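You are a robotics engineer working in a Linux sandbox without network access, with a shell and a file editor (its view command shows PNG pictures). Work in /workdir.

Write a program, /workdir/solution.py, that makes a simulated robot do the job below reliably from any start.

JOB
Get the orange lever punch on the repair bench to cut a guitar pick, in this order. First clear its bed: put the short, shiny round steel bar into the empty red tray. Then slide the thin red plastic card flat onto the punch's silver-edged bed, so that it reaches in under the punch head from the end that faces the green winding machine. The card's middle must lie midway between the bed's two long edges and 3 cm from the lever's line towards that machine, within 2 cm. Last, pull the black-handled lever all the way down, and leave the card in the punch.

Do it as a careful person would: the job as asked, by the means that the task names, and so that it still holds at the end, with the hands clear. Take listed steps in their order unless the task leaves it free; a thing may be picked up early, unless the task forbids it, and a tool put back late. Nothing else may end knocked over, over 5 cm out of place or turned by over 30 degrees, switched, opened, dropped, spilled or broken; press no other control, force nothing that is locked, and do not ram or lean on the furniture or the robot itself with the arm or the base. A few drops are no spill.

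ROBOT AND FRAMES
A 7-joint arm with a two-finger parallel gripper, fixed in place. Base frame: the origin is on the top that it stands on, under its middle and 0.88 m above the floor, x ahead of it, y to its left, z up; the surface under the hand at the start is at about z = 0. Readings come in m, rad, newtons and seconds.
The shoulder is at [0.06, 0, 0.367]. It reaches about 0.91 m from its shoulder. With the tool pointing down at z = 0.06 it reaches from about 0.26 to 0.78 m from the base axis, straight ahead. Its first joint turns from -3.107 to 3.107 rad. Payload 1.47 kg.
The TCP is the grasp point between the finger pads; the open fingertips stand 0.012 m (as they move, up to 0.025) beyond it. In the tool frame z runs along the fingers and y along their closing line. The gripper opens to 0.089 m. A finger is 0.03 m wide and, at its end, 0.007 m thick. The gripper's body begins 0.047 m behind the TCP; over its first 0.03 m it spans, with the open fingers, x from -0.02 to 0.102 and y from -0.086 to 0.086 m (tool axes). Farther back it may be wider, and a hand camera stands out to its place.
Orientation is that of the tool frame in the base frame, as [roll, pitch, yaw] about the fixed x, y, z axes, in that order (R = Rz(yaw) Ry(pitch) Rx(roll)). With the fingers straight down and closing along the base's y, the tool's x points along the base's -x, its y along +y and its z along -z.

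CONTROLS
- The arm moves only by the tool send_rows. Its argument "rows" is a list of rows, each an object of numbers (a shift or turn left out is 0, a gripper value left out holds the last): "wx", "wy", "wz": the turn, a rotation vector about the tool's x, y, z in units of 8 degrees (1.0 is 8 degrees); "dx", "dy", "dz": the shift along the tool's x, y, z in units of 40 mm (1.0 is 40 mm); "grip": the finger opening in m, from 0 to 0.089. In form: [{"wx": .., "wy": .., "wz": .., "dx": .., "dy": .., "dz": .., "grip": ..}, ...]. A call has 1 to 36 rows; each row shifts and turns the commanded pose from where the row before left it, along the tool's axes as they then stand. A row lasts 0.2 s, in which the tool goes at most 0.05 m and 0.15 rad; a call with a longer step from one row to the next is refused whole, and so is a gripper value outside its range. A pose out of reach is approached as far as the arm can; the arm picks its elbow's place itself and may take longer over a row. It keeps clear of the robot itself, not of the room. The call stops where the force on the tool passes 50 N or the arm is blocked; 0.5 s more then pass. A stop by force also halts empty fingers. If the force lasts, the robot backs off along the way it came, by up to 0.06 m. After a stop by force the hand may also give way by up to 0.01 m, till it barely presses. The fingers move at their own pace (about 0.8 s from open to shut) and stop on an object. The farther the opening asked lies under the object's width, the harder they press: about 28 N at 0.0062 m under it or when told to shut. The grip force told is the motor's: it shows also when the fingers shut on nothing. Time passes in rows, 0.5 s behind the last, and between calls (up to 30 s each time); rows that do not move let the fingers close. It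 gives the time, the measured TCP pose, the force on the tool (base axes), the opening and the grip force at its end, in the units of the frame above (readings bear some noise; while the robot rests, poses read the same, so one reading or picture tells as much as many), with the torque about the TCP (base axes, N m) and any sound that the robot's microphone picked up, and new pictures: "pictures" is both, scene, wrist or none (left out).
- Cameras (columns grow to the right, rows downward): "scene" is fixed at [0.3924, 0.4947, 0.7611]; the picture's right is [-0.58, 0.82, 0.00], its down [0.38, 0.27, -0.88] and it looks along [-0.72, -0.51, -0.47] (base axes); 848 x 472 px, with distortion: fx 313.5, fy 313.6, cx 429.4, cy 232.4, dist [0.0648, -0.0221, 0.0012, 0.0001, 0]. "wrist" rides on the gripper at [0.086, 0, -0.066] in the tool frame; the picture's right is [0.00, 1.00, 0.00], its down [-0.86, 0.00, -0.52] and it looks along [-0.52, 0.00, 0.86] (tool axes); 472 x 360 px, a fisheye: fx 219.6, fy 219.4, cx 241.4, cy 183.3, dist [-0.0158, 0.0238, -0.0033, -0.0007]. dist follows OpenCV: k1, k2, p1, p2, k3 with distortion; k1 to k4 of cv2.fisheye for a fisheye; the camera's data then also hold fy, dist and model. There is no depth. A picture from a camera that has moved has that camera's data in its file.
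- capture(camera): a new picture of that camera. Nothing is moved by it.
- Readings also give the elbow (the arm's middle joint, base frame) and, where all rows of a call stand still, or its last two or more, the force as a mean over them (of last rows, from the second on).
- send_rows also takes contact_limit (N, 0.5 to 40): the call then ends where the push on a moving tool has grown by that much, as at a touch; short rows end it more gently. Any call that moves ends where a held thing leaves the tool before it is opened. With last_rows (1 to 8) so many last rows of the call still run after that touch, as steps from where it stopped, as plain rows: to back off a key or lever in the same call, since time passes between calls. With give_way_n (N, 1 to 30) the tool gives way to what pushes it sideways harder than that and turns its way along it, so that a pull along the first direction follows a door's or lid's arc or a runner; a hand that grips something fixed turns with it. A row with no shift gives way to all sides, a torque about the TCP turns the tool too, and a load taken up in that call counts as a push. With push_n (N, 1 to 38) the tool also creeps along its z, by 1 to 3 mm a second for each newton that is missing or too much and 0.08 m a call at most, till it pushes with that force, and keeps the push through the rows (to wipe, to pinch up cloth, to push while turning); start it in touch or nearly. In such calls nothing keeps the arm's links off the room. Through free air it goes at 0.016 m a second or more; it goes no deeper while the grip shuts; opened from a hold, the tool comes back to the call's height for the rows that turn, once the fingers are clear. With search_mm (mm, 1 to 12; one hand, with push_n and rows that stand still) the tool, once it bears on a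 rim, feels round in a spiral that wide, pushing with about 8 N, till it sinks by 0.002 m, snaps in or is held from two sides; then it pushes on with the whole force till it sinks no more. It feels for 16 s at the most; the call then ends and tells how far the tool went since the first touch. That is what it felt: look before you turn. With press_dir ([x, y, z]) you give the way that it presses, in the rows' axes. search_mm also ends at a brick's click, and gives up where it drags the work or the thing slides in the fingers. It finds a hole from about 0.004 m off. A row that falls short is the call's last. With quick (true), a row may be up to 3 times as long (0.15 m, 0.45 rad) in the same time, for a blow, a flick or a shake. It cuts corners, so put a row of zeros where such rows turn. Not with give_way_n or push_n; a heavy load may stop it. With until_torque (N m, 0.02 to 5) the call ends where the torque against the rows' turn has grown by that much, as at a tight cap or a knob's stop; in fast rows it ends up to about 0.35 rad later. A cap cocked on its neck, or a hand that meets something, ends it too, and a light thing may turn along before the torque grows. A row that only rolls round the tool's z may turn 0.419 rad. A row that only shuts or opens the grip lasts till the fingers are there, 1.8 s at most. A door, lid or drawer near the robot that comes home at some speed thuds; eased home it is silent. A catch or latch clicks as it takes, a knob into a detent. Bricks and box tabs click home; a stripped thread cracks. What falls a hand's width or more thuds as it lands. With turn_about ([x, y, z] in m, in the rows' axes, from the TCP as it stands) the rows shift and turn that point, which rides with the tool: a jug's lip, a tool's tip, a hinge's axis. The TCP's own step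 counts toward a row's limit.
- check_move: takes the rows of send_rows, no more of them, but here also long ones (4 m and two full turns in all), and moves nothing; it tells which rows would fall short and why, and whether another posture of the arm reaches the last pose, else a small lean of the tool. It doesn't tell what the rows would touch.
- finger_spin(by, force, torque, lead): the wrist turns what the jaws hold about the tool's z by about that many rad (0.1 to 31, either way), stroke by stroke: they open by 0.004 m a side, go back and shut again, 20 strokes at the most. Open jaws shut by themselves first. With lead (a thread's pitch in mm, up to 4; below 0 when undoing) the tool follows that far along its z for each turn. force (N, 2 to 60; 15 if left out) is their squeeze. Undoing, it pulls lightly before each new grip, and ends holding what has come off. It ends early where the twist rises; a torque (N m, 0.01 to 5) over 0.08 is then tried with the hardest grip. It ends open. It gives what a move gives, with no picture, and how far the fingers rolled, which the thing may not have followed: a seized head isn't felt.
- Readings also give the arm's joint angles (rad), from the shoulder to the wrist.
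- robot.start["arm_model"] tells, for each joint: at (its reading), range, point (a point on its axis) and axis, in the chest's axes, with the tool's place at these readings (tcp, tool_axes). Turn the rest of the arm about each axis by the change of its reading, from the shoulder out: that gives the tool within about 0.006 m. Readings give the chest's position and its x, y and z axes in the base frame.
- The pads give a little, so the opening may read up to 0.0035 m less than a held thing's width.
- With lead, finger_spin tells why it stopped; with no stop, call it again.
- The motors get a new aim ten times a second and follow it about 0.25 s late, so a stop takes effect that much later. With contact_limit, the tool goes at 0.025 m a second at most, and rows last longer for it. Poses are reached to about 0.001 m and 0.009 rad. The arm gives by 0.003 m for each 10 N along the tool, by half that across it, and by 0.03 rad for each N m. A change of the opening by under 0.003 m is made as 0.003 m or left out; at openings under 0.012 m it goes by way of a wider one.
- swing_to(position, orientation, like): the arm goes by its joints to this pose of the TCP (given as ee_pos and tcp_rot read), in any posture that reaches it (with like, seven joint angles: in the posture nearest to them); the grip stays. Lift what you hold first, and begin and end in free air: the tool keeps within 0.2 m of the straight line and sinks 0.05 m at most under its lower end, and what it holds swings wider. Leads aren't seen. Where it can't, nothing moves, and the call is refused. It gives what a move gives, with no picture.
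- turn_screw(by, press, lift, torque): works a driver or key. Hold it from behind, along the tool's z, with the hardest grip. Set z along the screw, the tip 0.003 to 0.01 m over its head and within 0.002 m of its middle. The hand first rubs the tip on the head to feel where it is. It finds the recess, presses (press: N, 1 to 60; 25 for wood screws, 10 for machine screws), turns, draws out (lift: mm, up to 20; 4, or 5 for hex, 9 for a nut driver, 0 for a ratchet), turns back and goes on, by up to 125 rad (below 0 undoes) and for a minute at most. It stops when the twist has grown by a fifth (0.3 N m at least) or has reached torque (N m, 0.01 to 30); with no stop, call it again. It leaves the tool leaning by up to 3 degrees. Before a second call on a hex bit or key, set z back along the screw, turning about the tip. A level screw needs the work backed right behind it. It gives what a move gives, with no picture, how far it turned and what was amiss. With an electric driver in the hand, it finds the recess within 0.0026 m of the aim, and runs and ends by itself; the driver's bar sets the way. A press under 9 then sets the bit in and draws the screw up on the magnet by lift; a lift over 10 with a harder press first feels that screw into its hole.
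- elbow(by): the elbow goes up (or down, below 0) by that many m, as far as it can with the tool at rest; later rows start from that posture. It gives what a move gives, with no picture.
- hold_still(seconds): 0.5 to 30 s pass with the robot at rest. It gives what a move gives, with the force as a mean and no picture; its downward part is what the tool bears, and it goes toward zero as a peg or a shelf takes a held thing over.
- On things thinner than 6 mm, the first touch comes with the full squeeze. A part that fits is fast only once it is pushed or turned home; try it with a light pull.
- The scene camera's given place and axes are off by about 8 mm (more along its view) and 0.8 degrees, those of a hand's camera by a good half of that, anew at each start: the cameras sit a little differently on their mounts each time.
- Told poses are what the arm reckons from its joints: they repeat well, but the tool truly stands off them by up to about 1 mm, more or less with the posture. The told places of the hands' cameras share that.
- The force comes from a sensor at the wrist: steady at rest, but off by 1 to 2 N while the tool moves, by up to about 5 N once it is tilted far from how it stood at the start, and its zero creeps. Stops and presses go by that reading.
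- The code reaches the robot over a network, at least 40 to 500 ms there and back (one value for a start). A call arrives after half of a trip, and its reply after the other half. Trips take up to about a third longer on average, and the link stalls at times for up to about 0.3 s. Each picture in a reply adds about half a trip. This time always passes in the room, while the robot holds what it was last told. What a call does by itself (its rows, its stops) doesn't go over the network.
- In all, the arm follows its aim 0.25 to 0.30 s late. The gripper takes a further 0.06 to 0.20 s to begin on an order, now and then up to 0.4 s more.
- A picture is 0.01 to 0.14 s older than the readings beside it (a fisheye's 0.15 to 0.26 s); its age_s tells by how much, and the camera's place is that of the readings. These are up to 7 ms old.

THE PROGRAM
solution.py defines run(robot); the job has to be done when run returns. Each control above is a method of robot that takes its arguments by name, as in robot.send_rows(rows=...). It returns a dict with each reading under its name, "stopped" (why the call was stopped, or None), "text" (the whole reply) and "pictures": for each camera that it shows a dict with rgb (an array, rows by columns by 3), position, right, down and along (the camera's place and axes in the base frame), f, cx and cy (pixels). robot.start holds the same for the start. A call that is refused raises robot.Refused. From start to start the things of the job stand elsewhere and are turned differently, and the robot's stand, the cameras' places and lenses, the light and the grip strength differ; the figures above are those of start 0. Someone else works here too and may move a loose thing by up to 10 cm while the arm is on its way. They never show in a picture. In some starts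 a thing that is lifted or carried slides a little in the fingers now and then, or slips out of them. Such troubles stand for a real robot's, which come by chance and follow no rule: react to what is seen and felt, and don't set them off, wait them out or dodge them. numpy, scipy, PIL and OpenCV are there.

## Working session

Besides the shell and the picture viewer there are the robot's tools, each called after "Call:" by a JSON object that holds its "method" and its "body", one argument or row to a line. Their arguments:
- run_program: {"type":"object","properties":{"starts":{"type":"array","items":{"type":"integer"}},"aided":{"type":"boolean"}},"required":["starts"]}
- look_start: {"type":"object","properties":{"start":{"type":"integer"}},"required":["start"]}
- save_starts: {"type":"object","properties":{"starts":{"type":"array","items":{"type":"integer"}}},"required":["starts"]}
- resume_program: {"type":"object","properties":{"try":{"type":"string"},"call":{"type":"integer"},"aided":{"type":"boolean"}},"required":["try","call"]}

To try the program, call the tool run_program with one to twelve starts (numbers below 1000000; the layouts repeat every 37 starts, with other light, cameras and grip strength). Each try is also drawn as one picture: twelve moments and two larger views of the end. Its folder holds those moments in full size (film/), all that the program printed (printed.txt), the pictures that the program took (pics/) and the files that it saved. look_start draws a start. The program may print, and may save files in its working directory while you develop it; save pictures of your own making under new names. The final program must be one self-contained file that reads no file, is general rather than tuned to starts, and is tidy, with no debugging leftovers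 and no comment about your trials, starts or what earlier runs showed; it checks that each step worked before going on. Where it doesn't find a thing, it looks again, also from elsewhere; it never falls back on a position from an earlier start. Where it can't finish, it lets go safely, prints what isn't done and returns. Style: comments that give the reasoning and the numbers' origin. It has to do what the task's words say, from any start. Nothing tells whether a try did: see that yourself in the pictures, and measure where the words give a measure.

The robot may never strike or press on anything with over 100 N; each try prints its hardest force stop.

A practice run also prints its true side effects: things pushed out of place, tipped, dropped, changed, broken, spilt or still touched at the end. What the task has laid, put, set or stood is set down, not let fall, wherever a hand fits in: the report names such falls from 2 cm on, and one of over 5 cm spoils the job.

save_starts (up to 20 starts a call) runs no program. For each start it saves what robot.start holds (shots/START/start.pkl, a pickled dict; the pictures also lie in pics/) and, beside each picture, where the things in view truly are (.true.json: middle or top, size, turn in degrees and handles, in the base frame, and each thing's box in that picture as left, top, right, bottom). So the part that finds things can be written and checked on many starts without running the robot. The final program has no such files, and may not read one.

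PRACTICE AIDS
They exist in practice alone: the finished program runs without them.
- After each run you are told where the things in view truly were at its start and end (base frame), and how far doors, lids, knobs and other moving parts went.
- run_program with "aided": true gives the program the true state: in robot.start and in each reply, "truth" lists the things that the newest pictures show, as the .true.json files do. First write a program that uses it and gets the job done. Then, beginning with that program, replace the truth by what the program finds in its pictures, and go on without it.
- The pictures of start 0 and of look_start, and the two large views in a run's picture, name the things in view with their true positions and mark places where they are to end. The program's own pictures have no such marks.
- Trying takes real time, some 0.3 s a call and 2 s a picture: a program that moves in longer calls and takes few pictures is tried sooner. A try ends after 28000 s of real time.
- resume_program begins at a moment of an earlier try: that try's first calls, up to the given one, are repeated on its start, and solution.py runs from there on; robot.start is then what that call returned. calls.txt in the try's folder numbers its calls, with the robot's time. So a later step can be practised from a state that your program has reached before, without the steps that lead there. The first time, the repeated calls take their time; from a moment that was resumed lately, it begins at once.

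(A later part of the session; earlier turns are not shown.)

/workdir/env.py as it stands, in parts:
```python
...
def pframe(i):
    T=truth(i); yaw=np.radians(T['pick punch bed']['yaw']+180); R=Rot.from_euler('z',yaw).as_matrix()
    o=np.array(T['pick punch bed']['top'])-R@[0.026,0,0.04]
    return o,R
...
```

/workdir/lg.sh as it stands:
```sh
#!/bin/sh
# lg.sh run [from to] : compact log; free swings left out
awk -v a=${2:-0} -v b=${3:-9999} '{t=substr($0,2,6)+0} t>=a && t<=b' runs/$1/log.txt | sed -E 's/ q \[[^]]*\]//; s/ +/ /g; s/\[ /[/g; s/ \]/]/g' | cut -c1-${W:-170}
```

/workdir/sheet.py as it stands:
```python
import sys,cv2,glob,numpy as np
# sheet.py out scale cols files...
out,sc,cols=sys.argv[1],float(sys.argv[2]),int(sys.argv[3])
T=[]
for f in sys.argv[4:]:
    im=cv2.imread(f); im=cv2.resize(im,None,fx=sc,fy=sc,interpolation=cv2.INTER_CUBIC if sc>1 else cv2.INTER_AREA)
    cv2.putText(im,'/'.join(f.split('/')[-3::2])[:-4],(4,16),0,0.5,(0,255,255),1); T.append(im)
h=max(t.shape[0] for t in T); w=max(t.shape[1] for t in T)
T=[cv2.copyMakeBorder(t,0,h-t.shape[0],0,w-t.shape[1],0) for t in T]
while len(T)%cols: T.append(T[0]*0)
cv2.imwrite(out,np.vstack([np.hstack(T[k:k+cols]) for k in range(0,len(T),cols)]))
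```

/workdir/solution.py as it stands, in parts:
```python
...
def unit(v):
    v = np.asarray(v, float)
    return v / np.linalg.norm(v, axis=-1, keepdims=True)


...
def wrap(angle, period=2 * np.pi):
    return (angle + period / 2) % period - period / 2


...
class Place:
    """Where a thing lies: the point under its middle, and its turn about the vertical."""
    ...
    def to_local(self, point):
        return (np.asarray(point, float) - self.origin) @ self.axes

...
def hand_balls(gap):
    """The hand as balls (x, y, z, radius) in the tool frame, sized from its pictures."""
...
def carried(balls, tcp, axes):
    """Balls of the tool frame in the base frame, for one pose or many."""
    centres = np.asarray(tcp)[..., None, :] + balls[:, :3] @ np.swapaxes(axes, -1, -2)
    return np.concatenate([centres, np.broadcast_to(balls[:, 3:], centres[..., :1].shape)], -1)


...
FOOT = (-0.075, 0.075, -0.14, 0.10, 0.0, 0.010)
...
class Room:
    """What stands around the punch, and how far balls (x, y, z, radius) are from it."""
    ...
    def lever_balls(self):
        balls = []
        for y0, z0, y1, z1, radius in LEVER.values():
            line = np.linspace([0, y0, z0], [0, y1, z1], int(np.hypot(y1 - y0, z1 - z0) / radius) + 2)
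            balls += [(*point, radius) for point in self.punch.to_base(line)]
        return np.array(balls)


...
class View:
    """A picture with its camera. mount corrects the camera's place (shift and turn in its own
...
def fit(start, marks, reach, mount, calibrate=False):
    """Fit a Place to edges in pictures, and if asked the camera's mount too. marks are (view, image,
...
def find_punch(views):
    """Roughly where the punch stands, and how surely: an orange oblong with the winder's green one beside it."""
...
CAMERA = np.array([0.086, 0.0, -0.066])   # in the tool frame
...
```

Call:
{"method": "run_program", "body": {
  "starts": [324,325,326,327,328,329,330,331,332,333,334,335],
  "aided": true
}}

```text
start 324: the program ran to its end; ended at 181 s after 85 calls; force stops 0; side effects: none; picture: runs/030_start324/film.png
truly, at the start (base frame, m): steel tone bar middle [0.285, -0.44, 0.053], turned -90.0 degrees; reject tray middle [0.233, -0.251, 0.015], turned -119.0 degrees; celluloid blank middle [0.1, -0.2, 0.022], turned -90.0 degrees; pick punch bed top [0.266, -0.44, 0.04], turned -180.0 degrees; pick punch lever middle [0.24, -0.385, 0.155], turned to -0.0 degrees (shut 0.0, open 27.0); pickup winder crank middle [0.478, -0.43, 0.122], turned to 0.0 degrees (shut 0.0, open 360.0); sponge middle [0.44, -0.22, 0.016]
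truly, at the end (base frame, m): steel tone bar middle [0.226, -0.247, 0.014], turned -119.0 degrees; reject tray middle [0.233, -0.251, 0.015], turned -119.0 degrees; celluloid blank middle [0.265, -0.439, 0.041], turned 0.0 degrees; pick punch bed top [0.266, -0.44, 0.04], turned -180.0 degrees; pick punch lever middle [0.24, -0.385, 0.155], turned to -0.0 degrees (shut 0.0, open 27.0); sponge middle [0.44, -0.22, 0.016]; pickup winder crank middle [0.478, -0.43, 0.122], turned to 0.0 degrees (shut 0.0, open 360.0); guitar polish tin middle [0.1, -0.202, 0.011], turned -90.0 degrees; pickup winder zero button middle [0.55, -0.387, 0.058], slid to -0.0 (shut 0.0, open 0.003); felt dauber middle [0.39, 0.045, 0.029], turned -90.0 degrees; pickup bobbin middle [0.618, -0.42, 0.1], turned to -0.0 degrees (shut 0.0, open 360.0); oil dish middle [0.5, 0.045, 0.013], turned -90.0 degrees
truly, parts that move: pick punch lever turns from 0 (shut) to 27 (open) degrees: -0 at the start, -0 to 25.6 on the way, -0 at the end; pickup winder crank turns from 0 (shut) to 360 (open) degrees: 0 at the start, 0 to 0 on the way, 0 at the end; pickup bobbin turns from 0 (shut) to 360 (open) degrees: -0 at the start, -0 to -0 on the way, -0 at the end; pickup winder zero button slides from 0 (shut) to 3 (open) mm: -0 at the start, -0 to -0 on the way, -0 at the end; guitar tuner power switch turns from 0 (shut) to 24 (open) degrees: -0 at the start, -0 to -0 on the way, -0 at the end; turntable start button slides from 0 (shut) to 3 (open) mm: -0 at the start, -0 to -0 on the way, -0 at the end
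Done.

start 325: the program ran to its end; ended at 188 s after 89 calls; force stops 0; side effects: none; picture: runs/030_start325/film.png
truly, at the start (base frame, m): steel tone bar middle [0.176, -0.433, 0.052], turned 66.0 degrees; reject tray middle [0.258, -0.072, 0.015], turned -30.0 degrees; celluloid blank middle [0.0, -0.2, 0.022], turned -90.0 degrees; pick punch bed top [0.166, -0.44, 0.04], turned 180.0 degrees; pick punch lever middle [0.14, -0.385, 0.155], turned to -0.0 degrees (shut 0.0, open 27.0); vinyl record middle [-0.34, -0.44, 0.394], turned -90.0 degrees; empty record sleeve middle [-0.34, -0.44, 0.392], turned -90.0 degrees
truly, at the end (base frame, m): steel tone bar middle [0.252, -0.066, 0.014], turned -29.0 degrees; reject tray middle [0.258, -0.072, 0.015], turned -30.0 degrees; celluloid blank middle [0.165, -0.441, 0.041], turned 0.0 degrees; pick punch bed top [0.166, -0.44, 0.04], turned 180.0 degrees; pick punch lever middle [0.14, -0.385, 0.155], turned to -0.0 degrees (shut 0.0, open 27.0); sponge middle [0.34, -0.22, 0.016]; pickup winder crank middle [0.378, -0.43, 0.122], turned to 0.0 degrees (shut 0.0, open 360.0); guitar polish tin middle [0.0, -0.201, 0.011], turned -90.0 degrees; pickup winder zero button middle [0.45, -0.387, 0.058], slid to -0.0 (shut 0.0, open 0.003); felt dauber middle [0.29, 0.045, 0.029], turned -90.0 degrees; pickup bobbin middle [0.518, -0.42, 0.1], turned to -0.0 degrees (shut 0.0, open 360.0); oil dish middle [0.4, 0.045, 0.013], turned -90.0 degrees
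truly, parts that move: pick punch lever turns from 0 (shut) to 27 (open) degrees: -0 at the start, -0 to 25.6 on the way, -0 at the end; pickup winder crank turns from 0 (shut) to 360 (open) degrees: 0 at the start, 0 to 0 on the way, 0 at the end; pickup winder zero button slides from 0 (shut) to 3 (open) mm: -0 at the start, -0 to -0 on the way, -0 at the end; pickup bobbin turns from 0 (shut) to 360 (open) degrees: -0 at the start, -0 to -0 on the way, -0 at the end; turntable start button slides from 0 (shut) to 3 (open) mm: -0 at the start, -0 to -0 on the way, -0 at the end
Done.

start 326: the program ran to its end; ended at 171 s after 90 calls; force stops 0; side effects: none; picture: runs/030_start326/film.png
truly, at the start (base frame, m): steel tone bar middle [0.524, -0.129, 0.053], turned 62.0 degrees; reject tray middle [0.32, 0.141, 0.015], turned 45.0 degrees; celluloid blank middle [0.212, -0.071, 0.022], turned -45.0 degrees; pick punch bed top [0.499, -0.123, 0.04], turned -135.0 degrees; pick punch lever middle [0.442, -0.103, 0.155], turned to -0.0 degrees (shut 0.0, open 27.0)
truly, at the end (base frame, m): steel tone bar middle [0.318, 0.139, 0.014], turned 45.0 degrees; reject tray middle [0.321, 0.141, 0.015], turned 45.0 degrees; celluloid blank middle [0.495, -0.127, 0.041], turned 45.0 degrees; pick punch bed top [0.499, -0.123, 0.04], turned -135.0 degrees; pick punch lever middle [0.442, -0.103, 0.155], turned to -0.0 degrees (shut 0.0, open 27.0); sponge middle [0.467, 0.156, 0.016]; pickup winder crank middle [0.642, 0.034, 0.122], turned to 0.0 degrees (shut 0.0, open 360.0); guitar polish tin middle [0.212, -0.071, 0.011], turned -45.0 degrees; pickup winder zero button middle [0.662, 0.116, 0.058], slid to -0.0 (shut 0.0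, open 0.003); felt dauber middle [0.244, 0.308, 0.029], turned -45.0 degrees; pickup bobbin middle [0.734, 0.14, 0.1], turned to -0.0 degrees (shut 0.0, open 360.0); oil dish middle [0.322, 0.386, 0.013], turned -45.0 degrees
truly, parts that move: pick punch lever turns from 0 (shut) to 27 (open) degrees: -0 at the start, -0 to 25.6 on the way, -0 at the end; pickup winder crank turns from 0 (shut) to 360 (open) degrees: 0 at the start, 0 to 0 on the way, 0 at the end; pickup winder zero button slides from 0 (shut) to 3 (open) mm: -0 at the start, -0 to -0 on the way, -0 at the end; pickup bobbin turns from 0 (shut) to 360 (open) degrees: -0 at the start, -0 to -0 on the way, -0 at the end; guitar tuner power switch turns from 0 (shut) to 24 (open) degrees: -0 at the start, -0 to -0 on the way, -0 at the end; turntable start button slides from 0 (shut) to 3 (open) mm: -0 at the start, -0 to -0 on the way, -0 at the end
Done.

start 327: the program ran to its end; ended at 208 s after 87 calls; force stops 0; side effects: none; picture: runs/030_start327/film.png
truly, at the start (base frame, m): steel tone bar middle [0.285, -0.44, 0.053], turned -90.0 degrees; reject tray middle [0.238, -0.249, 0.015], turned 146.0 degrees; celluloid blank middle [0.1, -0.2, 0.022], turned -90.0 degrees; pick punch bed top [0.266, -0.44, 0.04], turned -180.0 degrees; pick punch lever middle [0.24, -0.385, 0.155], turned to -0.0 degrees (shut 0.0, open 27.0); vinyl record middle [-0.24, -0.44, 0.394], turned -90.0 degrees; empty record sleeve middle [-0.24, -0.44, 0.392], turned -90.0 degrees
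truly, at the end (base frame, m): steel tone bar middle [0.241, -0.243, 0.014], turned -33.0 degrees; reject tray middle [0.238, -0.251, 0.015], turned 146.0 degrees; celluloid blank middle [0.263, -0.44, 0.041], turned 0.0 degrees; pick punch bed top [0.266, -0.44, 0.04], turned -180.0 degrees; pick punch lever middle [0.24, -0.385, 0.155], turned to -0.0 degrees (shut 0.0, open 27.0); sponge middle [0.44, -0.22, 0.016]; pickup winder crank middle [0.478, -0.43, 0.122], turned to 0.0 degrees (shut 0.0, open 360.0); guitar polish tin middle [0.1, -0.201, 0.011], turned -90.0 degrees; pickup winder zero button middle [0.55, -0.387, 0.058], slid to -0.0 (shut 0.0, open 0.003); felt dauber middle [0.39, 0.045, 0.029], turned -90.0 degrees; pickup bobbin middle [0.618, -0.42, 0.1], turned to -0.0 degrees (shut 0.0, open 360.0); oil dish middle [0.5, 0.045, 0.013], turned -90.0 degrees
truly, parts that move: pick punch lever turns from 0 (shut) to 27 (open) degrees: -0 at the start, -0 to 25.6 on the way, -0 at the end; pickup winder crank turns from 0 (shut) to 360 (open) degrees: 0 at the start, 0 to 0 on the way, 0 at the end; pickup bobbin turns from 0 (shut) to 360 (open) degrees: -0 at the start, -0 to -0 on the way, -0 at the end; pickup winder zero button slides from 0 (shut) to 3 (open) mm: -0 at the start, -0 to -0 on the way, -0 at the end; guitar tuner power switch turns from 0 (shut) to 24 (open) degrees: -0 at the start, -0 to -0 on the way, -0 at the end; turntable start button slides from 0 (shut) to 3 (open) mm: -0 at the start, -0 to -0 on the way, -0 at the end
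Done.

start 328: the program ran to its end; ended at 424 s after 206 calls; force stops 0; side effects: none; picture: runs/030_start328/film.png
truly, at the start (base frame, m): steel tone bar middle [0.285, -0.44, 0.053], turned -90.0 degrees; reject tray middle [0.482, -0.08, 0.015], turned 95.0 degrees; celluloid blank middle [0.1, -0.2, 0.022], turned -90.0 degrees; pick punch bed top [0.266, -0.44, 0.04], turned -180.0 degrees; pick punch lever middle [0.24, -0.385, 0.155], turned to -0.0 degrees (shut 0.0, open 27.0); pickup winder crank middle [0.478, -0.43, 0.122], turned to 0.0 degrees (shut 0.0, open 360.0); pickup winder zero button middle [0.55, -0.387, 0.058], slid to -0.0 (shut 0.0, open 0.003); sponge middle [0.44, -0.22, 0.016]
truly, at the end (base frame, m): steel tone bar middle [0.479, -0.081, 0.014], turned -85.0 degrees; reject tray middle [0.482, -0.08, 0.015], turned 94.0 degrees; celluloid blank middle [0.26, -0.439, 0.041], turned 180.0 degrees; pick punch bed top [0.266, -0.44, 0.04], turned -180.0 degrees; pick punch lever middle [0.24, -0.385, 0.155], turned to -0.0 degrees (shut 0.0, open 27.0); sponge middle [0.44, -0.22, 0.016]; pickup winder crank middle [0.478, -0.43, 0.122], turned to 0.0 degrees (shut 0.0, open 360.0); guitar polish tin middle [0.1, -0.201, 0.011], turned -90.0 degrees; pickup winder zero button middle [0.55, -0.387, 0.058], slid to -0.0 (shut 0.0, open 0.003); felt dauber middle [0.39, 0.045, 0.029], turned -90.0 degrees; pickup bobbin middle [0.618, -0.42, 0.1], turned to -0.0 degrees (shut 0.0, open 360.0); oil dish middle [0.5, 0.045, 0.013], turned -90.0 degrees
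truly, parts that move: pick punch lever turns from 0 (shut) to 27 (open) degrees: -0 at the start, -0 to 25.6 on the way, -0 at the end; pickup winder crank turns from 0 (shut) to 360 (open) degrees: 0 at the start, 0 to 0 on the way, 0 at the end; pickup winder zero button slides from 0 (shut) to 3 (open) mm: -0 at the start, -0 to -0 on the way, -0 at the end; pickup bobbin turns from 0 (shut) to 360 (open) degrees: -0 at the start, -0 to -0 on the way, -0 at the end; guitar tuner power switch turns from 0 (shut) to 24 (open) degrees: -0 at the start, -0 to -0 on the way, -0 at the end; ultrasonic bath stop button slides from 0 (shut) to 3 (open) mm: -0 at the start, -0 to -0 on the way, -0 at the end; ultrasonic bath start button slides from 0 (shut) to 3 (open) mm: -0 at the start, -0 to -0 on the way, -0 at the end; turntable start button slides from 0 (shut) to 3 (open) mm: -0 at the start, -0 to -0 on the way, -0 at the end
sliding the card into the punch: the held thing left the tool; the commanded pose is now the measured one
Done.

start 329: the program ran to its end; ended at 319 s after 120 calls; force stops 0; side effects: none; picture: runs/030_start329/film.png
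truly, at the start (base frame, m): steel tone bar middle [0.527, -0.122, 0.052], turned -7.0 degrees; reject tray middle [0.272, 0.127, 0.015], turned -48.0 degrees; celluloid blank middle [0.212, -0.071, 0.022], turned -45.0 degrees; pick punch bed top [0.499, -0.123, 0.04], turned -135.0 degrees; pick punch lever middle [0.442, -0.103, 0.155], turned to -0.0 degrees (shut 0.0, open 27.0)
truly, at the end (base frame, m): steel tone bar middle [0.472, -0.161, 0.052], turned -5.0 degrees; reject tray middle [0.272, 0.127, 0.015], turned -48.0 degrees; pick punch bed top [0.499, -0.123, 0.04], turned -135.0 degrees; pick punch lever middle [0.442, -0.103, 0.155], turned to -0.0 degrees (shut 0.0, open 27.0); pliers middle [0.512, 0.562, 0.008], turned -51.0 degrees; cross screwdriver middle [0.59, 0.64, 0.015], turned -45.0 degrees; guitar tuner power switch middle [0.67, 0.346, 0.039], turned to -0.0 degrees (shut 0.0, open 24.0); guitar tuner middle [0.672, 0.318, 0.019], turned -135.0 degrees; neck plate middle [0.778, 0.693, 0.003], turned -135.0 degrees; ultrasonic bath stop button middle [0.804, 0.377, 0.026], slid to -0.0 (shut 0.0, open 0.003); water beaker middle [0.849, 0.566, 0.075], turned -45.0 degrees; ultrasonic bath start button middle [0.829, 0.402, 0.026], slid to -0.0 (shut 0.0, open 0.003); sponge middle [0.467, 0.156, 0.016]; ultrasonic bath middle [0.912, 0.361, 0.065], turned -135.0 degrees; pickup winder zero button middle [0.662, 0.115, 0.058], slid to -0.0 (shut 0.0, open 0.003); amplifier valve middle [0.932, 0.709, 0.048], turned -135.0 degrees
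truly, parts that move: pick punch lever turns from 0 (shut) to 27 (open) degrees: -0 at the start, -0 to -0 on the way, -0 at the end; pickup winder crank turns from 0 (shut) to 360 (open) degrees: 0 at the start, 0 to 0 on the way, 0 at the end; pickup winder zero button slides from 0 (shut) to 3 (open) mm: -0 at the start, -0 to -0 on the way, -0 at the end; pickup bobbin turns from 0 (shut) to 360 (open) degrees: -0 at the start, -0 to -0 on the way, -0 at the end; guitar tuner power switch turns from 0 (shut) to 24 (open) degrees: -0 at the start, -0 to -0 on the way, -0 at the end; ultrasonic bath stop button slides from 0 (shut) to 3 (open) mm: -0 at the start, -0 to -0 on the way, -0 at the end; ultrasonic bath start button slides from 0 (shut) to 3 (open) mm: -0 at the start, -0 to -0 on the way, -0 at the end; turntable start button slides from 0 (shut) to 3 (open) mm: -0 at the start, -0 to -0 on the way, -0 at the end
putting the bar into the tray: the fingers missed the bar
putting the bar into the tray: the fingers missed the bar
putting the bar into the tray: the fingers found nothing to slide
putting the bar into the tray: the fingers found nothing to slide
putting the bar into the tray: the fingers found nothing to slide
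putting the bar into the tray: the fingers found nothing to slide
Not done: putting the bar into the tray; sliding the card into the punch; pulling the lever

start 330: the program ran to its end; ended at 185 s after 85 calls; force stops 0; side effects: none; picture: runs/030_start330/film.png
truly, at the start (base frame, m): steel tone bar middle [0.513, -0.11, 0.053], turned -45.0 degrees; reject tray middle [0.329, 0.004, 0.015], turned 77.0 degrees; celluloid blank middle [0.212, -0.071, 0.022], turned -45.0 degrees; pick punch bed top [0.499, -0.123, 0.04], turned -135.0 degrees; pick punch lever middle [0.442, -0.103, 0.155], turned to -0.0 degrees (shut 0.0, open 27.0); vinyl record middle [0.141, -0.481, 0.394], turned -45.0 degrees; empty record sleeve middle [0.141, -0.481, 0.392], turned -45.0 degrees
truly, at the end (base frame, m): steel tone bar middle [0.33, 0.004, 0.014], turned 62.0 degrees; reject tray middle [0.329, 0.004, 0.015], turned 77.0 degrees; celluloid blank middle [0.496, -0.124, 0.041], turned 45.0 degrees; pick punch bed top [0.499, -0.123, 0.04], turned -135.0 degrees; pick punch lever middle [0.442, -0.103, 0.155], turned to -0.0 degrees (shut 0.0, open 27.0); sponge middle [0.467, 0.156, 0.016]; pickup winder crank middle [0.642, 0.034, 0.122], turned to 0.0 degrees (shut 0.0, open 360.0); guitar polish tin middle [0.213, -0.072, 0.011], turned -45.0 degrees; pickup winder zero button middle [0.662, 0.115, 0.058], slid to -0.0 (shut 0.0, open 0.003); felt dauber middle [0.244, 0.308, 0.029], turned -45.0 degrees; pickup bobbin middle [0.734, 0.14, 0.1], turned to -0.0 degrees (shut 0.0, open 360.0); oil dish middle [0.322, 0.385, 0.013], turned -45.0 degrees
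truly, parts that move: pick punch lever turns from 0 (shut) to 27 (open) degrees: -0 at the start, -0 to 25.6 on the way, -0 at the end; pickup winder crank turns from 0 (shut) to 360 (open) degrees: 0 at the start, 0 to 0 on the way, 0 at the end; pickup winder zero button slides from 0 (shut) to 3 (open) mm: -0 at the start, -0 to -0 on the way, -0 at the end; pickup bobbin turns from 0 (shut) to 360 (open) degrees: -0 at the start, -0 to -0 on the way, -0 at the end; guitar tuner power switch turns from 0 (shut) to 24 (open) degrees: -0 at the start, -0 to -0 on the way, -0 at the end; turntable start button slides from 0 (shut) to 3 (open) mm: -0 at the start, -0 to -0 on the way, -0 at the end
Done.

start 331: the program ran to its end; ended at 203 s after 91 calls; force stops 0; side effects: none; picture: runs/030_start331/film.png
truly, at the start (base frame, m): steel tone bar middle [0.186, -0.432, 0.052], turned -177.0 degrees; reject tray middle [0.141, -0.238, 0.015], turned -108.0 degrees; celluloid blank middle [0.0, -0.2, 0.022], turned -90.0 degrees; pick punch bed top [0.166, -0.44, 0.04], turned 180.0 degrees; pick punch lever middle [0.14, -0.385, 0.155], turned to -0.0 degrees (shut 0.0, open 27.0); pickup winder crank middle [0.378, -0.43, 0.122], turned to 0.0 degrees (shut 0.0, open 360.0); pickup bobbin middle [0.518, -0.42, 0.1], turned to -0.0 degrees (shut 0.0, open 360.0); guitar tuner power switch middle [0.618, -0.229, 0.039], turned to -0.0 degrees (shut 0.0, open 24.0); guitar tuner middle [0.6, -0.25, 0.019], turned 180.0 degrees; sponge middle [0.34, -0.22, 0.016]
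truly, at the end (base frame, m): steel tone bar middle [0.144, -0.235, 0.014], turned 132.0 degrees; reject tray middle [0.144, -0.236, 0.015], turned -108.0 degrees; celluloid blank middle [0.165, -0.44, 0.041], turned -1.0 degrees; pick punch bed top [0.166, -0.44, 0.04], turned 180.0 degrees; pick punch lever middle [0.14, -0.385, 0.155], turned to -0.0 degrees (shut 0.0, open 27.0); sponge middle [0.34, -0.22, 0.016]; pickup winder crank middle [0.378, -0.43, 0.122], turned to 0.0 degrees (shut 0.0, open 360.0); guitar polish tin middle [0.0, -0.201, 0.011], turned -90.0 degrees; pickup winder zero button middle [0.45, -0.387, 0.058], slid to -0.0 (shut 0.0, open 0.003); felt dauber middle [0.29, 0.045, 0.029], turned -90.0 degrees; pickup bobbin middle [0.518, -0.42, 0.1], turned to -0.0 degrees (shut 0.0, open 360.0); oil dish middle [0.4, 0.045, 0.013], turned -90.0 degrees
truly, parts that move: pick punch lever turns from 0 (shut) to 27 (open) degrees: -0 at the start, -0 to 25.6 on the way, -0 at the end; pickup winder crank turns from 0 (shut) to 360 (open) degrees: 0 at the start, 0 to 0 on the way, 0 at the end; pickup bobbin turns from 0 (shut) to 360 (open) degrees: -0 at the start, -0 to -0 on the way, -0 at the end; guitar tuner power switch turns from 0 (shut) to 24 (open) degrees: -0 at the start, -0 to -0 on the way, -0 at the end; pickup winder zero button slides from 0 (shut) to 3 (open) mm: -0 at the start, -0 to -0 on the way, -0 at the end; turntable start button slides from 0 (shut) to 3 (open) mm: -0 at the start, -0 to -0 on the way, -0 at the end
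Done.

start 332: the program ran to its end; ended at 138 s after 69 calls; force stops 0; side effects: none; picture: runs/030_start332/film.png
truly, at the start (base frame, m): steel tone bar middle [0.284, -0.425, 0.052], turned -118.0 degrees; reject tray middle [0.297, -0.253, 0.015], turned -11.0 degrees; celluloid blank middle [0.1, -0.2, 0.022], turned -90.0 degrees; pick punch bed top [0.266, -0.44, 0.04], turned -180.0 degrees; pick punch lever middle [0.24, -0.385, 0.155], turned to -0.0 degrees (shut 0.0, open 27.0); vinyl record middle [-0.24, -0.44, 0.394], turned -90.0 degrees; empty record sleeve middle [-0.24, -0.44, 0.392], turned -90.0 degrees
truly, at the end (base frame, m): steel tone bar middle [0.284, -0.425, 0.052], turned -118.0 degrees; reject tray middle [0.297, -0.253, 0.015], turned -11.0 degrees; celluloid blank middle [0.1, -0.2, 0.022], turned -90.0 degrees; pick punch bed top [0.266, -0.44, 0.04], turned -180.0 degrees; pick punch lever middle [0.24, -0.385, 0.155], turned to -0.0 degrees (shut 0.0, open 27.0); pickup winder crank middle [0.478, -0.43, 0.122], turned to 0.0 degrees (shut 0.0, open 360.0); sponge middle [0.44, -0.22, 0.016]
truly, parts that move: pick punch lever turns from 0 (shut) to 27 (open) degrees: -0 at the start, -0 to -0 on the way, -0 at the end; pickup winder crank turns from 0 (shut) to 360 (open) degrees: 0 at the start, 0 to 0 on the way, 0 at the end; pickup winder zero button slides from 0 (shut) to 3 (open) mm: -0 at the start, -0 to -0 on the way, -0 at the end; pickup bobbin turns from 0 (shut) to 360 (open) degrees: -0 at the start, -0 to -0 on the way, -0 at the end
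finding the punch and the loose things: the punch's outline does not fit
finding the punch and the loose things: the punch's outline does not fit
finding the punch and the loose things: the punch's outline does not fit
finding the punch and the loose things: the punch's outline does not fit
finding the punch and the loose things: the punch's outline does not fit
finding the punch and the loose things: the punch's outline does not fit
Not done: finding the punch and the loose things; putting the bar into the tray; sliding the card into the punch; pulling the lever

start 333: the program ran to its end; ended at 205 s after 89 calls; force stops 0; side effects: none; picture: runs/030_start333/film.png
truly, at the start (base frame, m): steel tone bar middle [0.273, -0.425, 0.052], turned 53.0 degrees; reject tray middle [0.229, -0.192, 0.015], turned -80.0 degrees; celluloid blank middle [0.1, -0.2, 0.022], turned -90.0 degrees; pick punch bed top [0.266, -0.44, 0.04], turned -180.0 degrees; pick punch lever middle [0.24, -0.385, 0.155], turned to -0.0 degrees (shut 0.0, open 27.0); vinyl record middle [-0.24, -0.44, 0.394], turned -90.0 degrees; empty record sleeve middle [-0.24, -0.44, 0.392], turned -90.0 degrees
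truly, at the end (base frame, m): steel tone bar middle [0.225, -0.192, 0.014], turned -5.0 degrees; reject tray middle [0.229, -0.192, 0.015], turned -81.0 degrees; celluloid blank middle [0.262, -0.439, 0.041], turned 0.0 degrees; pick punch bed top [0.266, -0.44, 0.04], turned -180.0 degrees; pick punch lever middle [0.24, -0.385, 0.155], turned to -0.0 degrees (shut 0.0, open 27.0); sponge middle [0.44, -0.22, 0.016]; pickup winder crank middle [0.478, -0.43, 0.122], turned to 0.0 degrees (shut 0.0, open 360.0); guitar polish tin middle [0.1, -0.201, 0.011], turned -90.0 degrees; pickup winder zero button middle [0.55, -0.387, 0.058], slid to -0.0 (shut 0.0, open 0.003); felt dauber middle [0.39, 0.045, 0.029], turned -90.0 degrees; pickup bobbin middle [0.618, -0.42, 0.1], turned to -0.0 degrees (shut 0.0, open 360.0); oil dish middle [0.5, 0.045, 0.013], turned -90.0 degrees
truly, parts that move: pick punch lever turns from 0 (shut) to 27 (open) degrees: -0 at the start, -0 to 25.6 on the way, -0 at the end; pickup winder crank turns from 0 (shut) to 360 (open) degrees: 0 at the start, 0 to 0 on the way, 0 at the end; pickup bobbin turns from 0 (shut) to 360 (open) degrees: -0 at the start, -0 to -0 on the way, -0 at the end; pickup winder zero button slides from 0 (shut) to 3 (open) mm: -0 at the start, -0 to -0 on the way, -0 at the end; guitar tuner power switch turns from 0 (shut) to 24 (open) degrees: -0 at the start, -0 to -0 on the way, -0 at the end; turntable start button slides from 0 (shut) to 3 (open) mm: -0 at the start, -0 to -0 on the way, -0 at the end
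Done.

start 334: the program ran to its end; ended at 198 s after 90 calls; force stops 0; side effects: none; picture: runs/030_start334/film.png
truly, at the start (base frame, m): steel tone bar middle [0.286, -0.461, 0.052], turned 80.0 degrees; reject tray middle [0.214, -0.199, 0.015], turned -180.0 degrees; celluloid blank middle [0.1, -0.2, 0.022], turned -90.0 degrees; pick punch bed top [0.266, -0.44, 0.04], turned 180.0 degrees; pick punch lever middle [0.24, -0.385, 0.155], turned to -0.0 degrees (shut 0.0, open 27.0); vinyl record middle [-0.24, -0.44, 0.394], turned -90.0 degrees; empty record sleeve middle [-0.24, -0.44, 0.392], turned -90.0 degrees
truly, at the end (base frame, m): steel tone bar middle [0.213, -0.203, 0.014], turned -179.0 degrees; reject tray middle [0.214, -0.199, 0.015], turned -180.0 degrees; celluloid blank middle [0.264, -0.443, 0.041], turned 0.0 degrees; pick punch bed top [0.266, -0.44, 0.04], turned 180.0 degrees; pick punch lever middle [0.24, -0.385, 0.155], turned to -0.0 degrees (shut 0.0, open 27.0); sponge middle [0.44, -0.22, 0.016]; guitar polish tin middle [0.1, -0.201, 0.011], turned -90.0 degrees; pickup winder zero button middle [0.55, -0.387, 0.058], slid to -0.0 (shut 0.0, open 0.003); felt dauber middle [0.39, 0.045, 0.029], turned -90.0 degrees; pickup bobbin middle [0.618, -0.42, 0.1], turned to -0.0 degrees (shut 0.0, open 360.0); oil dish middle [0.5, 0.045, 0.013], turned -90.0 degrees
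truly, parts that move: pick punch lever turns from 0 (shut) to 27 (open) degrees: -0 at the start, -0 to 25.6 on the way, -0 at the end; pickup winder crank turns from 0 (shut) to 360 (open) degrees: 0 at the start, 0 to 0 on the way, 0 at the end; pickup winder zero button slides from 0 (shut) to 3 (open) mm: -0 at the start, -0 to -0 on the way, -0 at the end; pickup bobbin turns from 0 (shut) to 360 (open) degrees: -0 at the start, -0 to -0 on the way, -0 at the end
Done.

start 335: the program ran to its end; ended at 161 s after 83 calls; force stops 0; side effects: none; picture: runs/030_start335/film.png
truly, at the start (base frame, m): steel tone bar middle [0.228, -0.435, 0.052], turned 86.0 degrees; reject tray middle [0.263, -0.254, 0.015], turned -7.0 degrees; celluloid blank middle [0.05, -0.2, 0.022], turned -90.0 degrees; pick punch bed top [0.216, -0.44, 0.04], turned 180.0 degrees; pick punch lever middle [0.19, -0.385, 0.155], turned to -0.0 degrees (shut 0.0, open 27.0); vinyl record middle [-0.29, -0.44, 0.394], turned -90.0 degrees; empty record sleeve middle [-0.29, -0.44, 0.392], turned -90.0 degrees
truly, at the end (base frame, m): steel tone bar middle [0.265, -0.254, 0.014], turned 141.0 degrees; reject tray middle [0.263, -0.254, 0.015], turned -7.0 degrees; celluloid blank middle [0.214, -0.438, 0.041], turned -1.0 degrees; pick punch bed top [0.216, -0.44, 0.04], turned 180.0 degrees; pick punch lever middle [0.19, -0.385, 0.155], turned to -0.0 degrees (shut 0.0, open 27.0); sponge middle [0.39, -0.22, 0.016]; pickup winder crank middle [0.428, -0.43, 0.122], turned to 0.0 degrees (shut 0.0, open 360.0); guitar polish tin middle [0.05, -0.201, 0.011], turned -90.0 degrees; pickup winder zero button middle [0.5, -0.387, 0.058], slid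 to -0.0 (shut 0.0, open 0.003); felt dauber middle [0.34, 0.045, 0.029], turned -90.0 degrees; pickup bobbin middle [0.568, -0.42, 0.1], turned to -0.0 degrees (shut 0.0, open 360.0); oil dish middle [0.45, 0.045, 0.013], turned -90.0 degrees
truly, parts that move: pick punch lever turns from 0 (shut) to 27 (open) degrees: -0 at the start, -0 to 25.6 on the way, -0 at the end; pickup winder crank turns from 0 (shut) to 360 (open) degrees: 0 at the start, 0 to 0 on the way, 0 at the end; pickup bobbin turns from 0 (shut) to 360 (open) degrees: -0 at the start, -0 to -0 on the way, -0 at the end; pickup winder zero button slides from 0 (shut) to 3 (open) mm: -0 at the start, -0 to -0 on the way, -0 at the end; guitar tuner power switch turns from 0 (shut) to 24 (open) degrees: -0 at the start, -0 to -0 on the way, -0 at the end; turntable start button slides from 0 (shut) to 3 (open) mm: -0 at the start, -0 to -0 on the way, -0 at the end
Done.
```

```bash
cd /workdir && grep "punch\|first" runs/030_start332/log.txt | cut -c1-150; grep -h " punch " runs/02[5-9]*/log.txt runs/030*/log.txt | sed -E 's/.*\] -?[0-9.]+ ([0-9.]+) \[.*/\1/' | sort -n | tr '\n' ' '; echo; W=150 ./lg.sh 030_start329 | grep "see 0.034.* 0.04\]\|STOP\|TROUBLE\|choose bar_g\|sunk\|deeper\|free\|choose sl" | head -50; ls runs/030_start332/pics | head -12 | tr '\n' ' '; ls runs/030_start329/pics | grep png | tr '\n' ' '
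```

```text
[   0.0] first  0.9131
[  25.1] punch  [ 0.1913 -0.4353  0.    ] 15.487 0.1901 [-0.0523 -0.0056 -0.0128  0.0006 -0.1492  0.2199]
[  25.1] TROUBLE the punch's outline does not fit
[  27.3] first  0.9131
[  46.7] punch  [ 0.1899 -0.4354  0.    ] 15.884 0.224 [-0.0515 -0.0085 -0.0119  0.0052 -0.145   0.2256]
[  46.7] TROUBLE the punch's outline does not fit
[  48.9] first  0.9131
[  69.2] punch  [ 0.1903 -0.4354  0.    ] 14.4316 0.2153 [-0.0485 -0.0106 -0.0113  0.0136 -0.1372  0.2176]
[  69.2] TROUBLE the punch's outline does not fit
[  71.4] first  0.9131
[  91.3] punch  [ 0.19   -0.4357  0.    ] 14.8163 0.2127 [-0.0514 -0.0107 -0.0114  0.0126 -0.144   0.22  ]
[  91.3] TROUBLE the punch's outline does not fit
[  93.5] first  0.9131
[ 113.3] punch  [ 0.1915 -0.4353  0.    ] 14.4196 0.1927 [-0.0492 -0.0063 -0.0123  0.0033 -0.1423  0.2139]
[ 113.3] TROUBLE the punch's outline does not fit
[ 115.5] first  0.9131
[ 135.7] punch  [ 0.1903 -0.4352  0.    ] 16.0045 0.2144 [-0.0547 -0.0066 -0.0128  0.0032 -0.1542  0.2238]
[ 135.7] TROUBLE the punch's outline does not fit
0.1901 0.1927 0.2127 0.2144 0.2153 0.224 0.4236 0.4306 0.4696 0.4731 0.4792 0.4965 0.4974 0.5 0.5043 0.5069 0.5078 0.5078 0.5087 0.5113 0.5122 0.5122 0.513 0.5139 0.5182 0.5191 0.5208 0.5208 0.5226 0.5252 0.5252 0.5269 0.5269 0.5295 0.5304 0.5304 0.5321 0.533 0.5347 0.5365 0.5373 0.5391 0.5391 0.5408 0.5417 0.5443 0.5469 0.5547 0.5573 0.5755 
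[21.3] see 0.034 at [0.0451 -0.0197 0.04] yaw -53.5 score 0.78 share 0.77
[21.3] choose bar_gras 1.5169 0.0 0.7854 -0.01 0.0 -0.2094 1.0
[45.4] see 0.034 at [0.0462 -0.0176 0.04] yaw -52.7 score 0.81 share 0.92
[48.8] see 0.034 at [-0.0252 -0.0027 0.04] yaw -54.8 score 0.75 share 0.69
[53.5] see 0.034 at [-0.0214 -0.0059 0.04] yaw -55.6 score 0.56 share 0.62
[56.5] see 0.034 at [0.0557 -0.1034 0.04] yaw -1.3 score 0.49 share 0.52
[59.0] see 0.034 at [0.0286 -0.1224 0.04] yaw 74.8 score 0.54 share 0.48
[63.7] see 0.034 at [-0.0191 -0.0094 0.04] yaw -50.2 score 0.50 share 0.60
[70.3] see 0.034 at [0.2182 -0.0976 0.04] yaw -45.7 score 0.44 share 0.10
[73.4] see 0.034 at [-0.0543 0.1954 0.04] yaw 51.2 score 0.30 share 0.00
[78.4] see 0.034 at [-0.0203 -0.01 0.04] yaw -51.8 score 0.46 share 0.96
[82.2] see 0.034 at [-0.1791 0.29 0.04] yaw 12.2 score 0.45 share 0.33
[89.3] see 0.034 at [0.3088 0.4197 0.04] yaw 54.5 score 0.29 share 0.29
[95.4] see 0.034 at [-0.3971 0.0322 0.04] yaw -20.8 score 0.49 share 0.27
[103.1] see 0.034 at [0.0157 0.3754 0.04] yaw 51.2 score 0.30 share 0.00
[107.1] see 0.034 at [0.4987 0.4372 0.04] yaw -88.5 score 0.54 share 0.54
[111.1] see 0.034 at [0.5318 0.4308 0.04] yaw 88.3 score 0.66 share 0.52
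[111.1] choose bar_gras 0.8962 0.0 -0.2618 0.0 0.0 -0.2094 -1.0
[123.4] see 0.034 at [0.5263 0.4313 0.04] yaw 88.7 score 0.56 share 0.50
[127.0] move [0.5234 0.4243 0.0318] z[0.07 0.2 -0.98] err [-0.2 -0.7 2.3] F [-1.1 0.4 1.1] gap 0.0471 STOP stopped in row 12: the force on the tool ch
[127.9] see 0.034 at [0.5352 0.4395 0.04] yaw -83.2 score 0.38 share 0.40
[133.4] TROUBLE the fingers missed the bar
[137.8] see 0.034 at [0.5203 0.4352 0.04] yaw 84.4 score 0.66 share 0.52
[137.8] choose bar_gras 0.7271 0.0 0.0 0.0 0.0 -0.2094 -1.0
[165.6] see 0.034 at [0.5218 0.4326 0.04] yaw 86.6 score 0.57 share 0.54
[169.0] see 0.034 at [0.5288 0.4429 0.04] yaw -86.6 score 0.37 share 0.33
[174.0] TROUBLE the fingers missed the bar
[178.2] see 0.034 at [0.5228 0.4477 0.04] yaw 82.0 score 0.64 share 0.60
[178.2] choose bar_gras 0.7227 0.0 0.0 0.0 0.0 -0.2094 -1.0
[178.2] free [0.5336 0.4253 0.]
[178.2] choose slide.<l 0.2587 0.0 0.0 60.0 3.1416
[215.4] TROUBLE the fingers found nothing to slide
[221.8] see 0.034 at [0.5407 0.4305 0.04] yaw 81.1 score 0.65 share 0.56
[221.8] choose bar_gras 0.7924 0.0 0.0 0.0 0.0 -0.384 1.0
[221.8] free [0.5163 0.4259 0.]
[221.8] choose slide.<l 0.1281 0.0 0.0 60.0 3.1416
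[249.3] TROUBLE the fingers found nothing to slide
[256.1] see 0.034 at [0.5026 0.4374 0.04] yaw 85.9 score 0.65 share 0.54
[256.1] choose bar_gras 0.7886 0.0 0.0 0.0 0.0 -0.2094 -1.0
[256.1] free [0.5103 0.4285 0.]
[256.1] choose slide.<l 0.3612 0.0 0.0 60.0 3.1416
[294.2] TROUBLE the fingers found nothing to slide
[298.8] see 0.034 at [0.5381 0.4172 0.04] yaw 84.7 score 0.66 share 0.54
[298.8] choose bar_gras 1.147 0.0 0.0 0.0 -0.12 0.0 -1.0
[298.8] free [0.5338 0.4238 0.]
[298.8] choose slide.<l 0.286 0.0 3.6652 60.0 0.0
[317.1] TROUBLE the fingers found nothing to slide
000_scene.json 000_scene.png 000_wrist.json 000_wrist.png 006_wrist.json 006_wrist.png 010_wrist.json 010_wrist.png 016_wrist.json 016_wrist.png 023_wrist.json 023_wrist.png 000_scene.png 000_wrist.png 006_wrist.png 010_wrist.png 013_wrist.png 016_wrist.png 021_wrist.png 024_wrist.png 028_wrist.png 031_wrist.png 034_wrist.png 039_wrist.png 044_wrist.png 047_wrist.png 052_wrist.png 056_wrist.png 062_wrist.png 067_wrist.png 073_wrist.png 077_wrist.png 080_wrist.png 084_wrist.png 087_wrist.png 096_wrist.png 100_wrist.png 102_wrist.png 110_wrist.png 120_wrist.png 129_wrist.png 138_wrist.png 
```

```bash
cd /workdir && p=runs/030_start332/pics; ./py sheet.py /tmp/s1.png 0.85 3 $p/000_wrist.png $p/006_wrist.png $p/010_wrist.png; p=runs/030_start329/pics; ./py sheet.py /tmp/s2.png 0.85 3 $p/028_wrist.png $p/031_wrist.png $p/039_wrist.png $p/052_wrist.png $p/077_wrist.png $p/080_wrist.png
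```

```text
(no output)
```

View /tmp/s1.png

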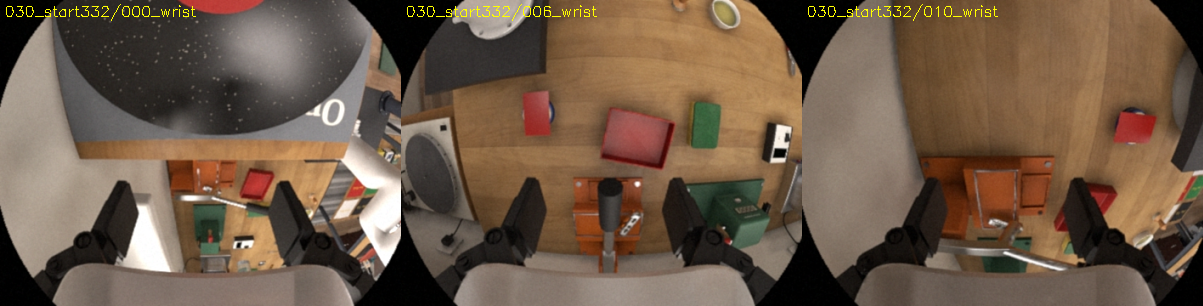

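View /tmp/s2.png

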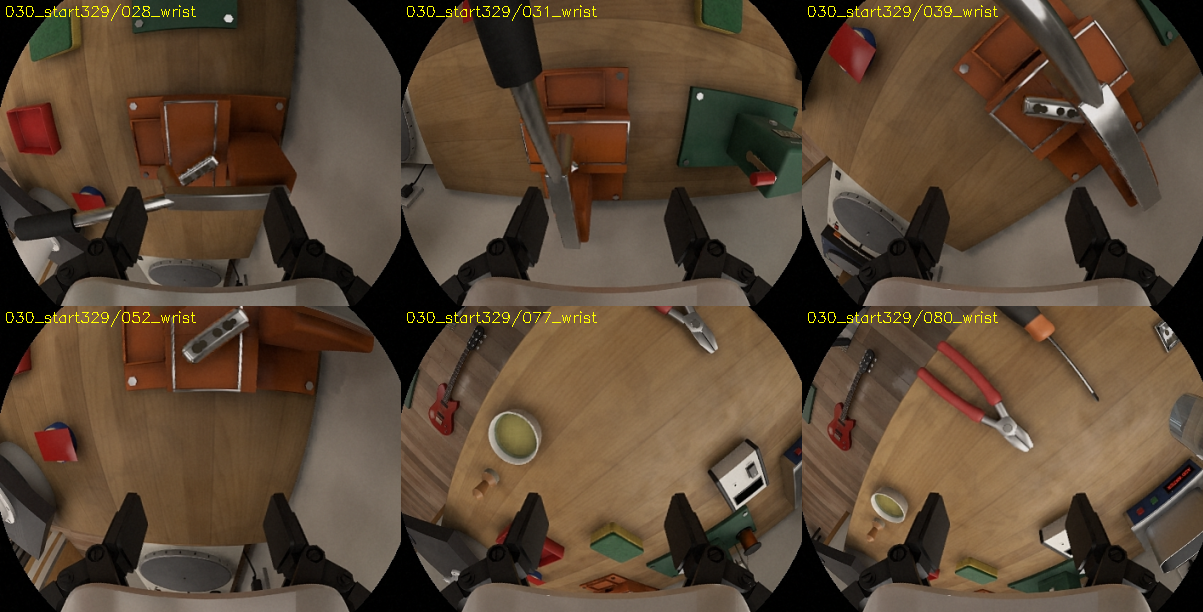

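```bash
cd /workdir && cat env.py | head -40; cat runs/030_start332/pics/006_wrist.json | tr -d '\n ' | cut -c1-600; echo; ls -d runs/0[12][0-9]* runs/030* | wc -l; ls *.py
```

```text
from lib0 import *
def truth(i):
    T={}
    for c in ('scene','wrist'):
        for t in json.load(open(f'shots/{i%37}/pics/000_{c}.true.json'))['things']: T[t['name']]=t
    return T
def pframe(i):
    T=truth(i); yaw=np.radians(T['pick punch bed']['yaw']+180); R=Rot.from_euler('z',yaw).as_matrix()
    o=np.array(T['pick punch bed']['top'])-R@[0.026,0,0.04]
    return o,R
BOX=dict(
 plate=(-.075,.075,-.14,.10,0,.01), block=(-.075,.075,-.05,.04,0,.04), column=(-.02,.02,-.11,-.05,0,.125),
 wbase=(.16,.36,-.05,.07,0,.01), wbody=(.26,.35,-.03,.05,0,.125), crank=(.21,.26,0,.02,.08,.15),
 wall=(-.9,1.2,-.3,-.145,0,.28), sill=(-.25,1.0,-.3,-.08,.28,.31), shelf=(-1.2,-.31,-.145,.17,.365,.39),
 bench=(-.30,1.5,-.145,.49,-.04,0), )
def wire(im,cam,b,o,R,col,sc):
    c=np.array([[x,y,z] for x in b[:2] for y in b[2:4] for z in b[4:]])
    for i in range(8):
        for j in range(i):
            if bin(i^j).count('1')==1:
                P=o+(c[i]+np.linspace(0,1,40)[:,None]*(c[j]-c[i]))@R.T
                d=P-cam['position']; ok=d@np.array(cam['along'])/np.linalg.norm(d,axis=1)>(0.2 if cam['model']=='fisheye' else 0.52)
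                uv=(project(cam,P)+0.5)*sc-0.5
                for k in range(39):
                    if ok[k] and ok[k+1]: cv2.line(im,tuple(np.round(uv[k]*8).astype(int)),tuple(np.round(uv[k+1]*8).astype(int)),col,1,cv2.LINE_AA,3)
def over(cam,i,sc=2,boxes=None):
    im=cv2.resize(cam['rgb'][:,:,::-1],None,fx=sc,fy=sc,interpolation=cv2.INTER_CUBIC); o,R=pframe(i)
    for k,b in (boxes or BOX).items(): wire(im,cam,b,o,R,(0,255,255),sc)
    return im
def st(i): return pickle.load(open(f'shots/{i}/start.pkl','rb'))
def tri(obs):
    A=np.zeros((3,3));b=np.zeros(3);L=[]
    for cam,i,uv in obs:
        o,R=pframe(i); d=R.T@rays(cam,uv)[0]; p=R.T@(np.array(cam['position'])-o); M=np.eye(3)-np.outer(d,d); A+=M;b+=M@p;L.append((M,p))
    x=np.linalg.solve(A,b); return np.round(x,4),[round(np.linalg.norm(M@(x-p)),4) for M,p in L]
if __name__=='__main__':
    T=[over(st(i)['pictures']['scene'],i,1.1) for i in (4,11,5,1)]
    cv2.imwrite('v/a.png',np.vstack([np.hstack(T[:2]),np.hstack(T[2:])]))
    d='runs/004_start4/pics/'
    T=[over(loadpic(d+f'{n}_wrist.png'),4,2) for n in ('006','015','004','001')]
{"position":[0.2337,-0.1717,0.3658],"right":[1.0,-0.0016,-0.0003],"down":[-0.0014,-0.957,0.2902],"along":[-0.0008,-0.2902,-0.957],"f":219.6,"cx":241.4,"cy":183.3,"fy":219.4,"dist":[-0.0158,0.0238,-0.0033,-0.0007],"model":"fisheye","age_s":0.226}

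101
c1.py
c2.py
c3.py
crop.py
ed.py
env.py
f2.py
f3.py
f4.py
f7.py
fake.py
final.py
k1.py
k2.py
k3.py
k4.py
k5.py
k6.py
k7.py
kin.py
lib0.py
m1.py
m2.py
m3.py
p1.py
p2.py
p3.py
p4.py
p5.py
pt.py
sheet.py
solution.py
tab.py
```

```bash
cd /workdir && cat > rp.py <<'EOF'
"""Replays stored pictures."""
exec(open('solution.py').read())
from env import pframe
import glob, json, re
from PIL import Image
def LOG(*a): pass
def load(p):
    d=json.load(open(p[:-4]+'.json')); d={k:np.array(v) if isinstance(v,list) else v for k,v in d.items()}; d['rgb']=np.array(Image.open(p).convert('RGB')); return d
CT=unit(np.array([[0,1,0],[-0.857,0,-0.515],[-0.515,0,0.857]]))
def tool(pic):
    R=np.array([pic[n] for n in ('right','down','along')]).T@CT; return pic['position']-R@CAMERA,R
def mkview(pic,room,gap=0.08,mount=np.zeros(6),cast=np.zeros(3)):
    return View(pic,mount,cast,np.vstack([carried(hand_balls(gap),*tool(pic)),room.lever_balls()])+[0,0,0,0.002])
def truep(d):
    o,R=pframe(int(d.split('start')[-1])); return Place(o[0],o[1],np.arctan2(R[1,0],R[0,0]))
def err(p,T): return np.r_[T.to_local(p.origin)[:2]*1000,np.degrees(wrap(p.yaw-T.yaw))].round(1)
def pics(d): return sorted(glob.glob(d+'/pics/*_wrist.png'))
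EOF
cat > /tmp/cal.py <<'EOF'
exec(open('rp.py').read())
rows=[]
for d in sorted(glob.glob('runs/02[3-9]*')+glob.glob('runs/030*')+glob.glob('runs/013*')):
    T=truep(d); P=pics(d); scene,wrist=View(load(d+'/pics/000_scene.png')),View(load(P[0]))
    p0,s=find_punch([scene,wrist]); front=mkview(load(P[1]),Room(p0))
    p1,_,sh1=fit(p0,[(v,v.warmth,FOOT,False) for v in (wrist,front)],0.03,np.zeros(6))
    p2,_,sh2=fit(p0,[(v,v.warmth,FOOT,False) for v in (front,)],0.03,np.zeros(6))
    p3,s3=find_punch([scene,wrist,front])
    p4,_,sh4=fit(p0,[(v,v.warmth,FOOT,False) for v in (scene,wrist,front)],0.02,np.zeros(6))
    rows.append([err(p,T) for p in (p0,p1,p2,p3,p4)])
    if np.abs(rows[-1][1]).max()>9 or d.endswith('332'): print(d[5:],*rows[-1],round(s,2),round(sh1,2))
R=np.abs(np.array(rows)); print(len(R)); print('max',R.max(0)); print('p90',np.percentile(R,90,axis=0).round(1))
EOF
timeout 570 ./py /tmp/cal.py
```

```text
013_start40 [-10.8   7.1   0. ] [-11.7   1.3  -0.2] [-4.5  0.9 -0.6] [-10.8   7.1   0. ] [-3.7  1.3 -1.2] 0.67 0.33
024_start196 [ 16. -12.   0.] [-5.9 11.6 -0.6] [-4.7 11.  -0.3] [16. -4.  0.] [ 2.5 -4.2  5.5] 1.03 0.24
025_start196 [ 16. -12.   0.] [-6.3 12.9 -0.5] [-5.8 12.2 -0.7] [16.  4.  0.] [ 2.8 -4.2  5.5] 1.03 0.28
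026_start233 [ 8. -4.  0.] [ 4.3  9.6 -0.1] [ 4.3 10.8 -0.3] [8. 4. 0.] [ 3.9 -2.9  0. ] 1.08 0.39
026_start242 [-22.1  18.4   0. ] [-13.    7.5   1.9] [-1.3 11.8  0.2] [ 0.5 18.4  0. ] [-13.3  11.5   1.6] 0.94 0.21
026_start246 [ 4. 24.  0.] [-2.  14.2  1. ] [-4.1 17.2 -0.2] [ 4. 24.  0.] [-1.4 17.5 -0.4] 0.86 0.15
027_start242 [-22.1  18.4   0. ] [-13.2   7.3   1.7] [-1.5 11.7  0.2] [ 0.5 18.4  0. ] [-13.1  11.    2. ] 0.94 0.23
027_start310 [-4.  8. -3.] [ -8.5 -12.4   0.1] [-8.6 -5.5 -0.2] [-4.  8.  0.] [ -8.5 -12.4  -0.1] 0.88 0.28
028_start308 [0. 8. 0.] [ 1.6 10.6  2.6] [ 7.3  2.6 -0.1] [ 8. 16.  0.] [ 5.3 10.3  0.6] 0.77 0.27
028_start320 [12.  8. -3.] [ 2.2 14.3  0.2] [-1.5 17.6 -4.2] [12.  8. -3.] [ 2.8 -0.4  0.3] 0.96 0.24
029_start323 [4. 8. 0.] [-9.4 -3.5 -0.5] [-5.7  3.5 -0.5] [-4.  8.  0.] [-10.4   3.5  -0.8] 0.93 0.31
030_start332 [-76.   0.   0.] [-68.7  -4.   -0.1] [-97.1  20.    2.5] [-4.  0.  0.] [-84.6  15.1  -4.5] 0.91 0.22
030_start334 [-20.  -8.   0.] [ -5.  -10.6  -0.2] [-4.6  2.5 -0.3] [-20.   8.  -3.] [-26.5 -10.1  -1.1] 0.76 0.33
62
max [[76.  32.   3. ]
 [68.7 14.3  2.9]
 [97.1 21.9  4.2]
 [20.  24.   3. ]
 [84.6 29.   5.5]]
p90 [[16.  18.4  3. ]
 [ 8.5 10.5  1.3]
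 [ 6.7 11.6  0.7]
 [11.8 16.   0. ]
 [10.4 11.5  2.3]]
```

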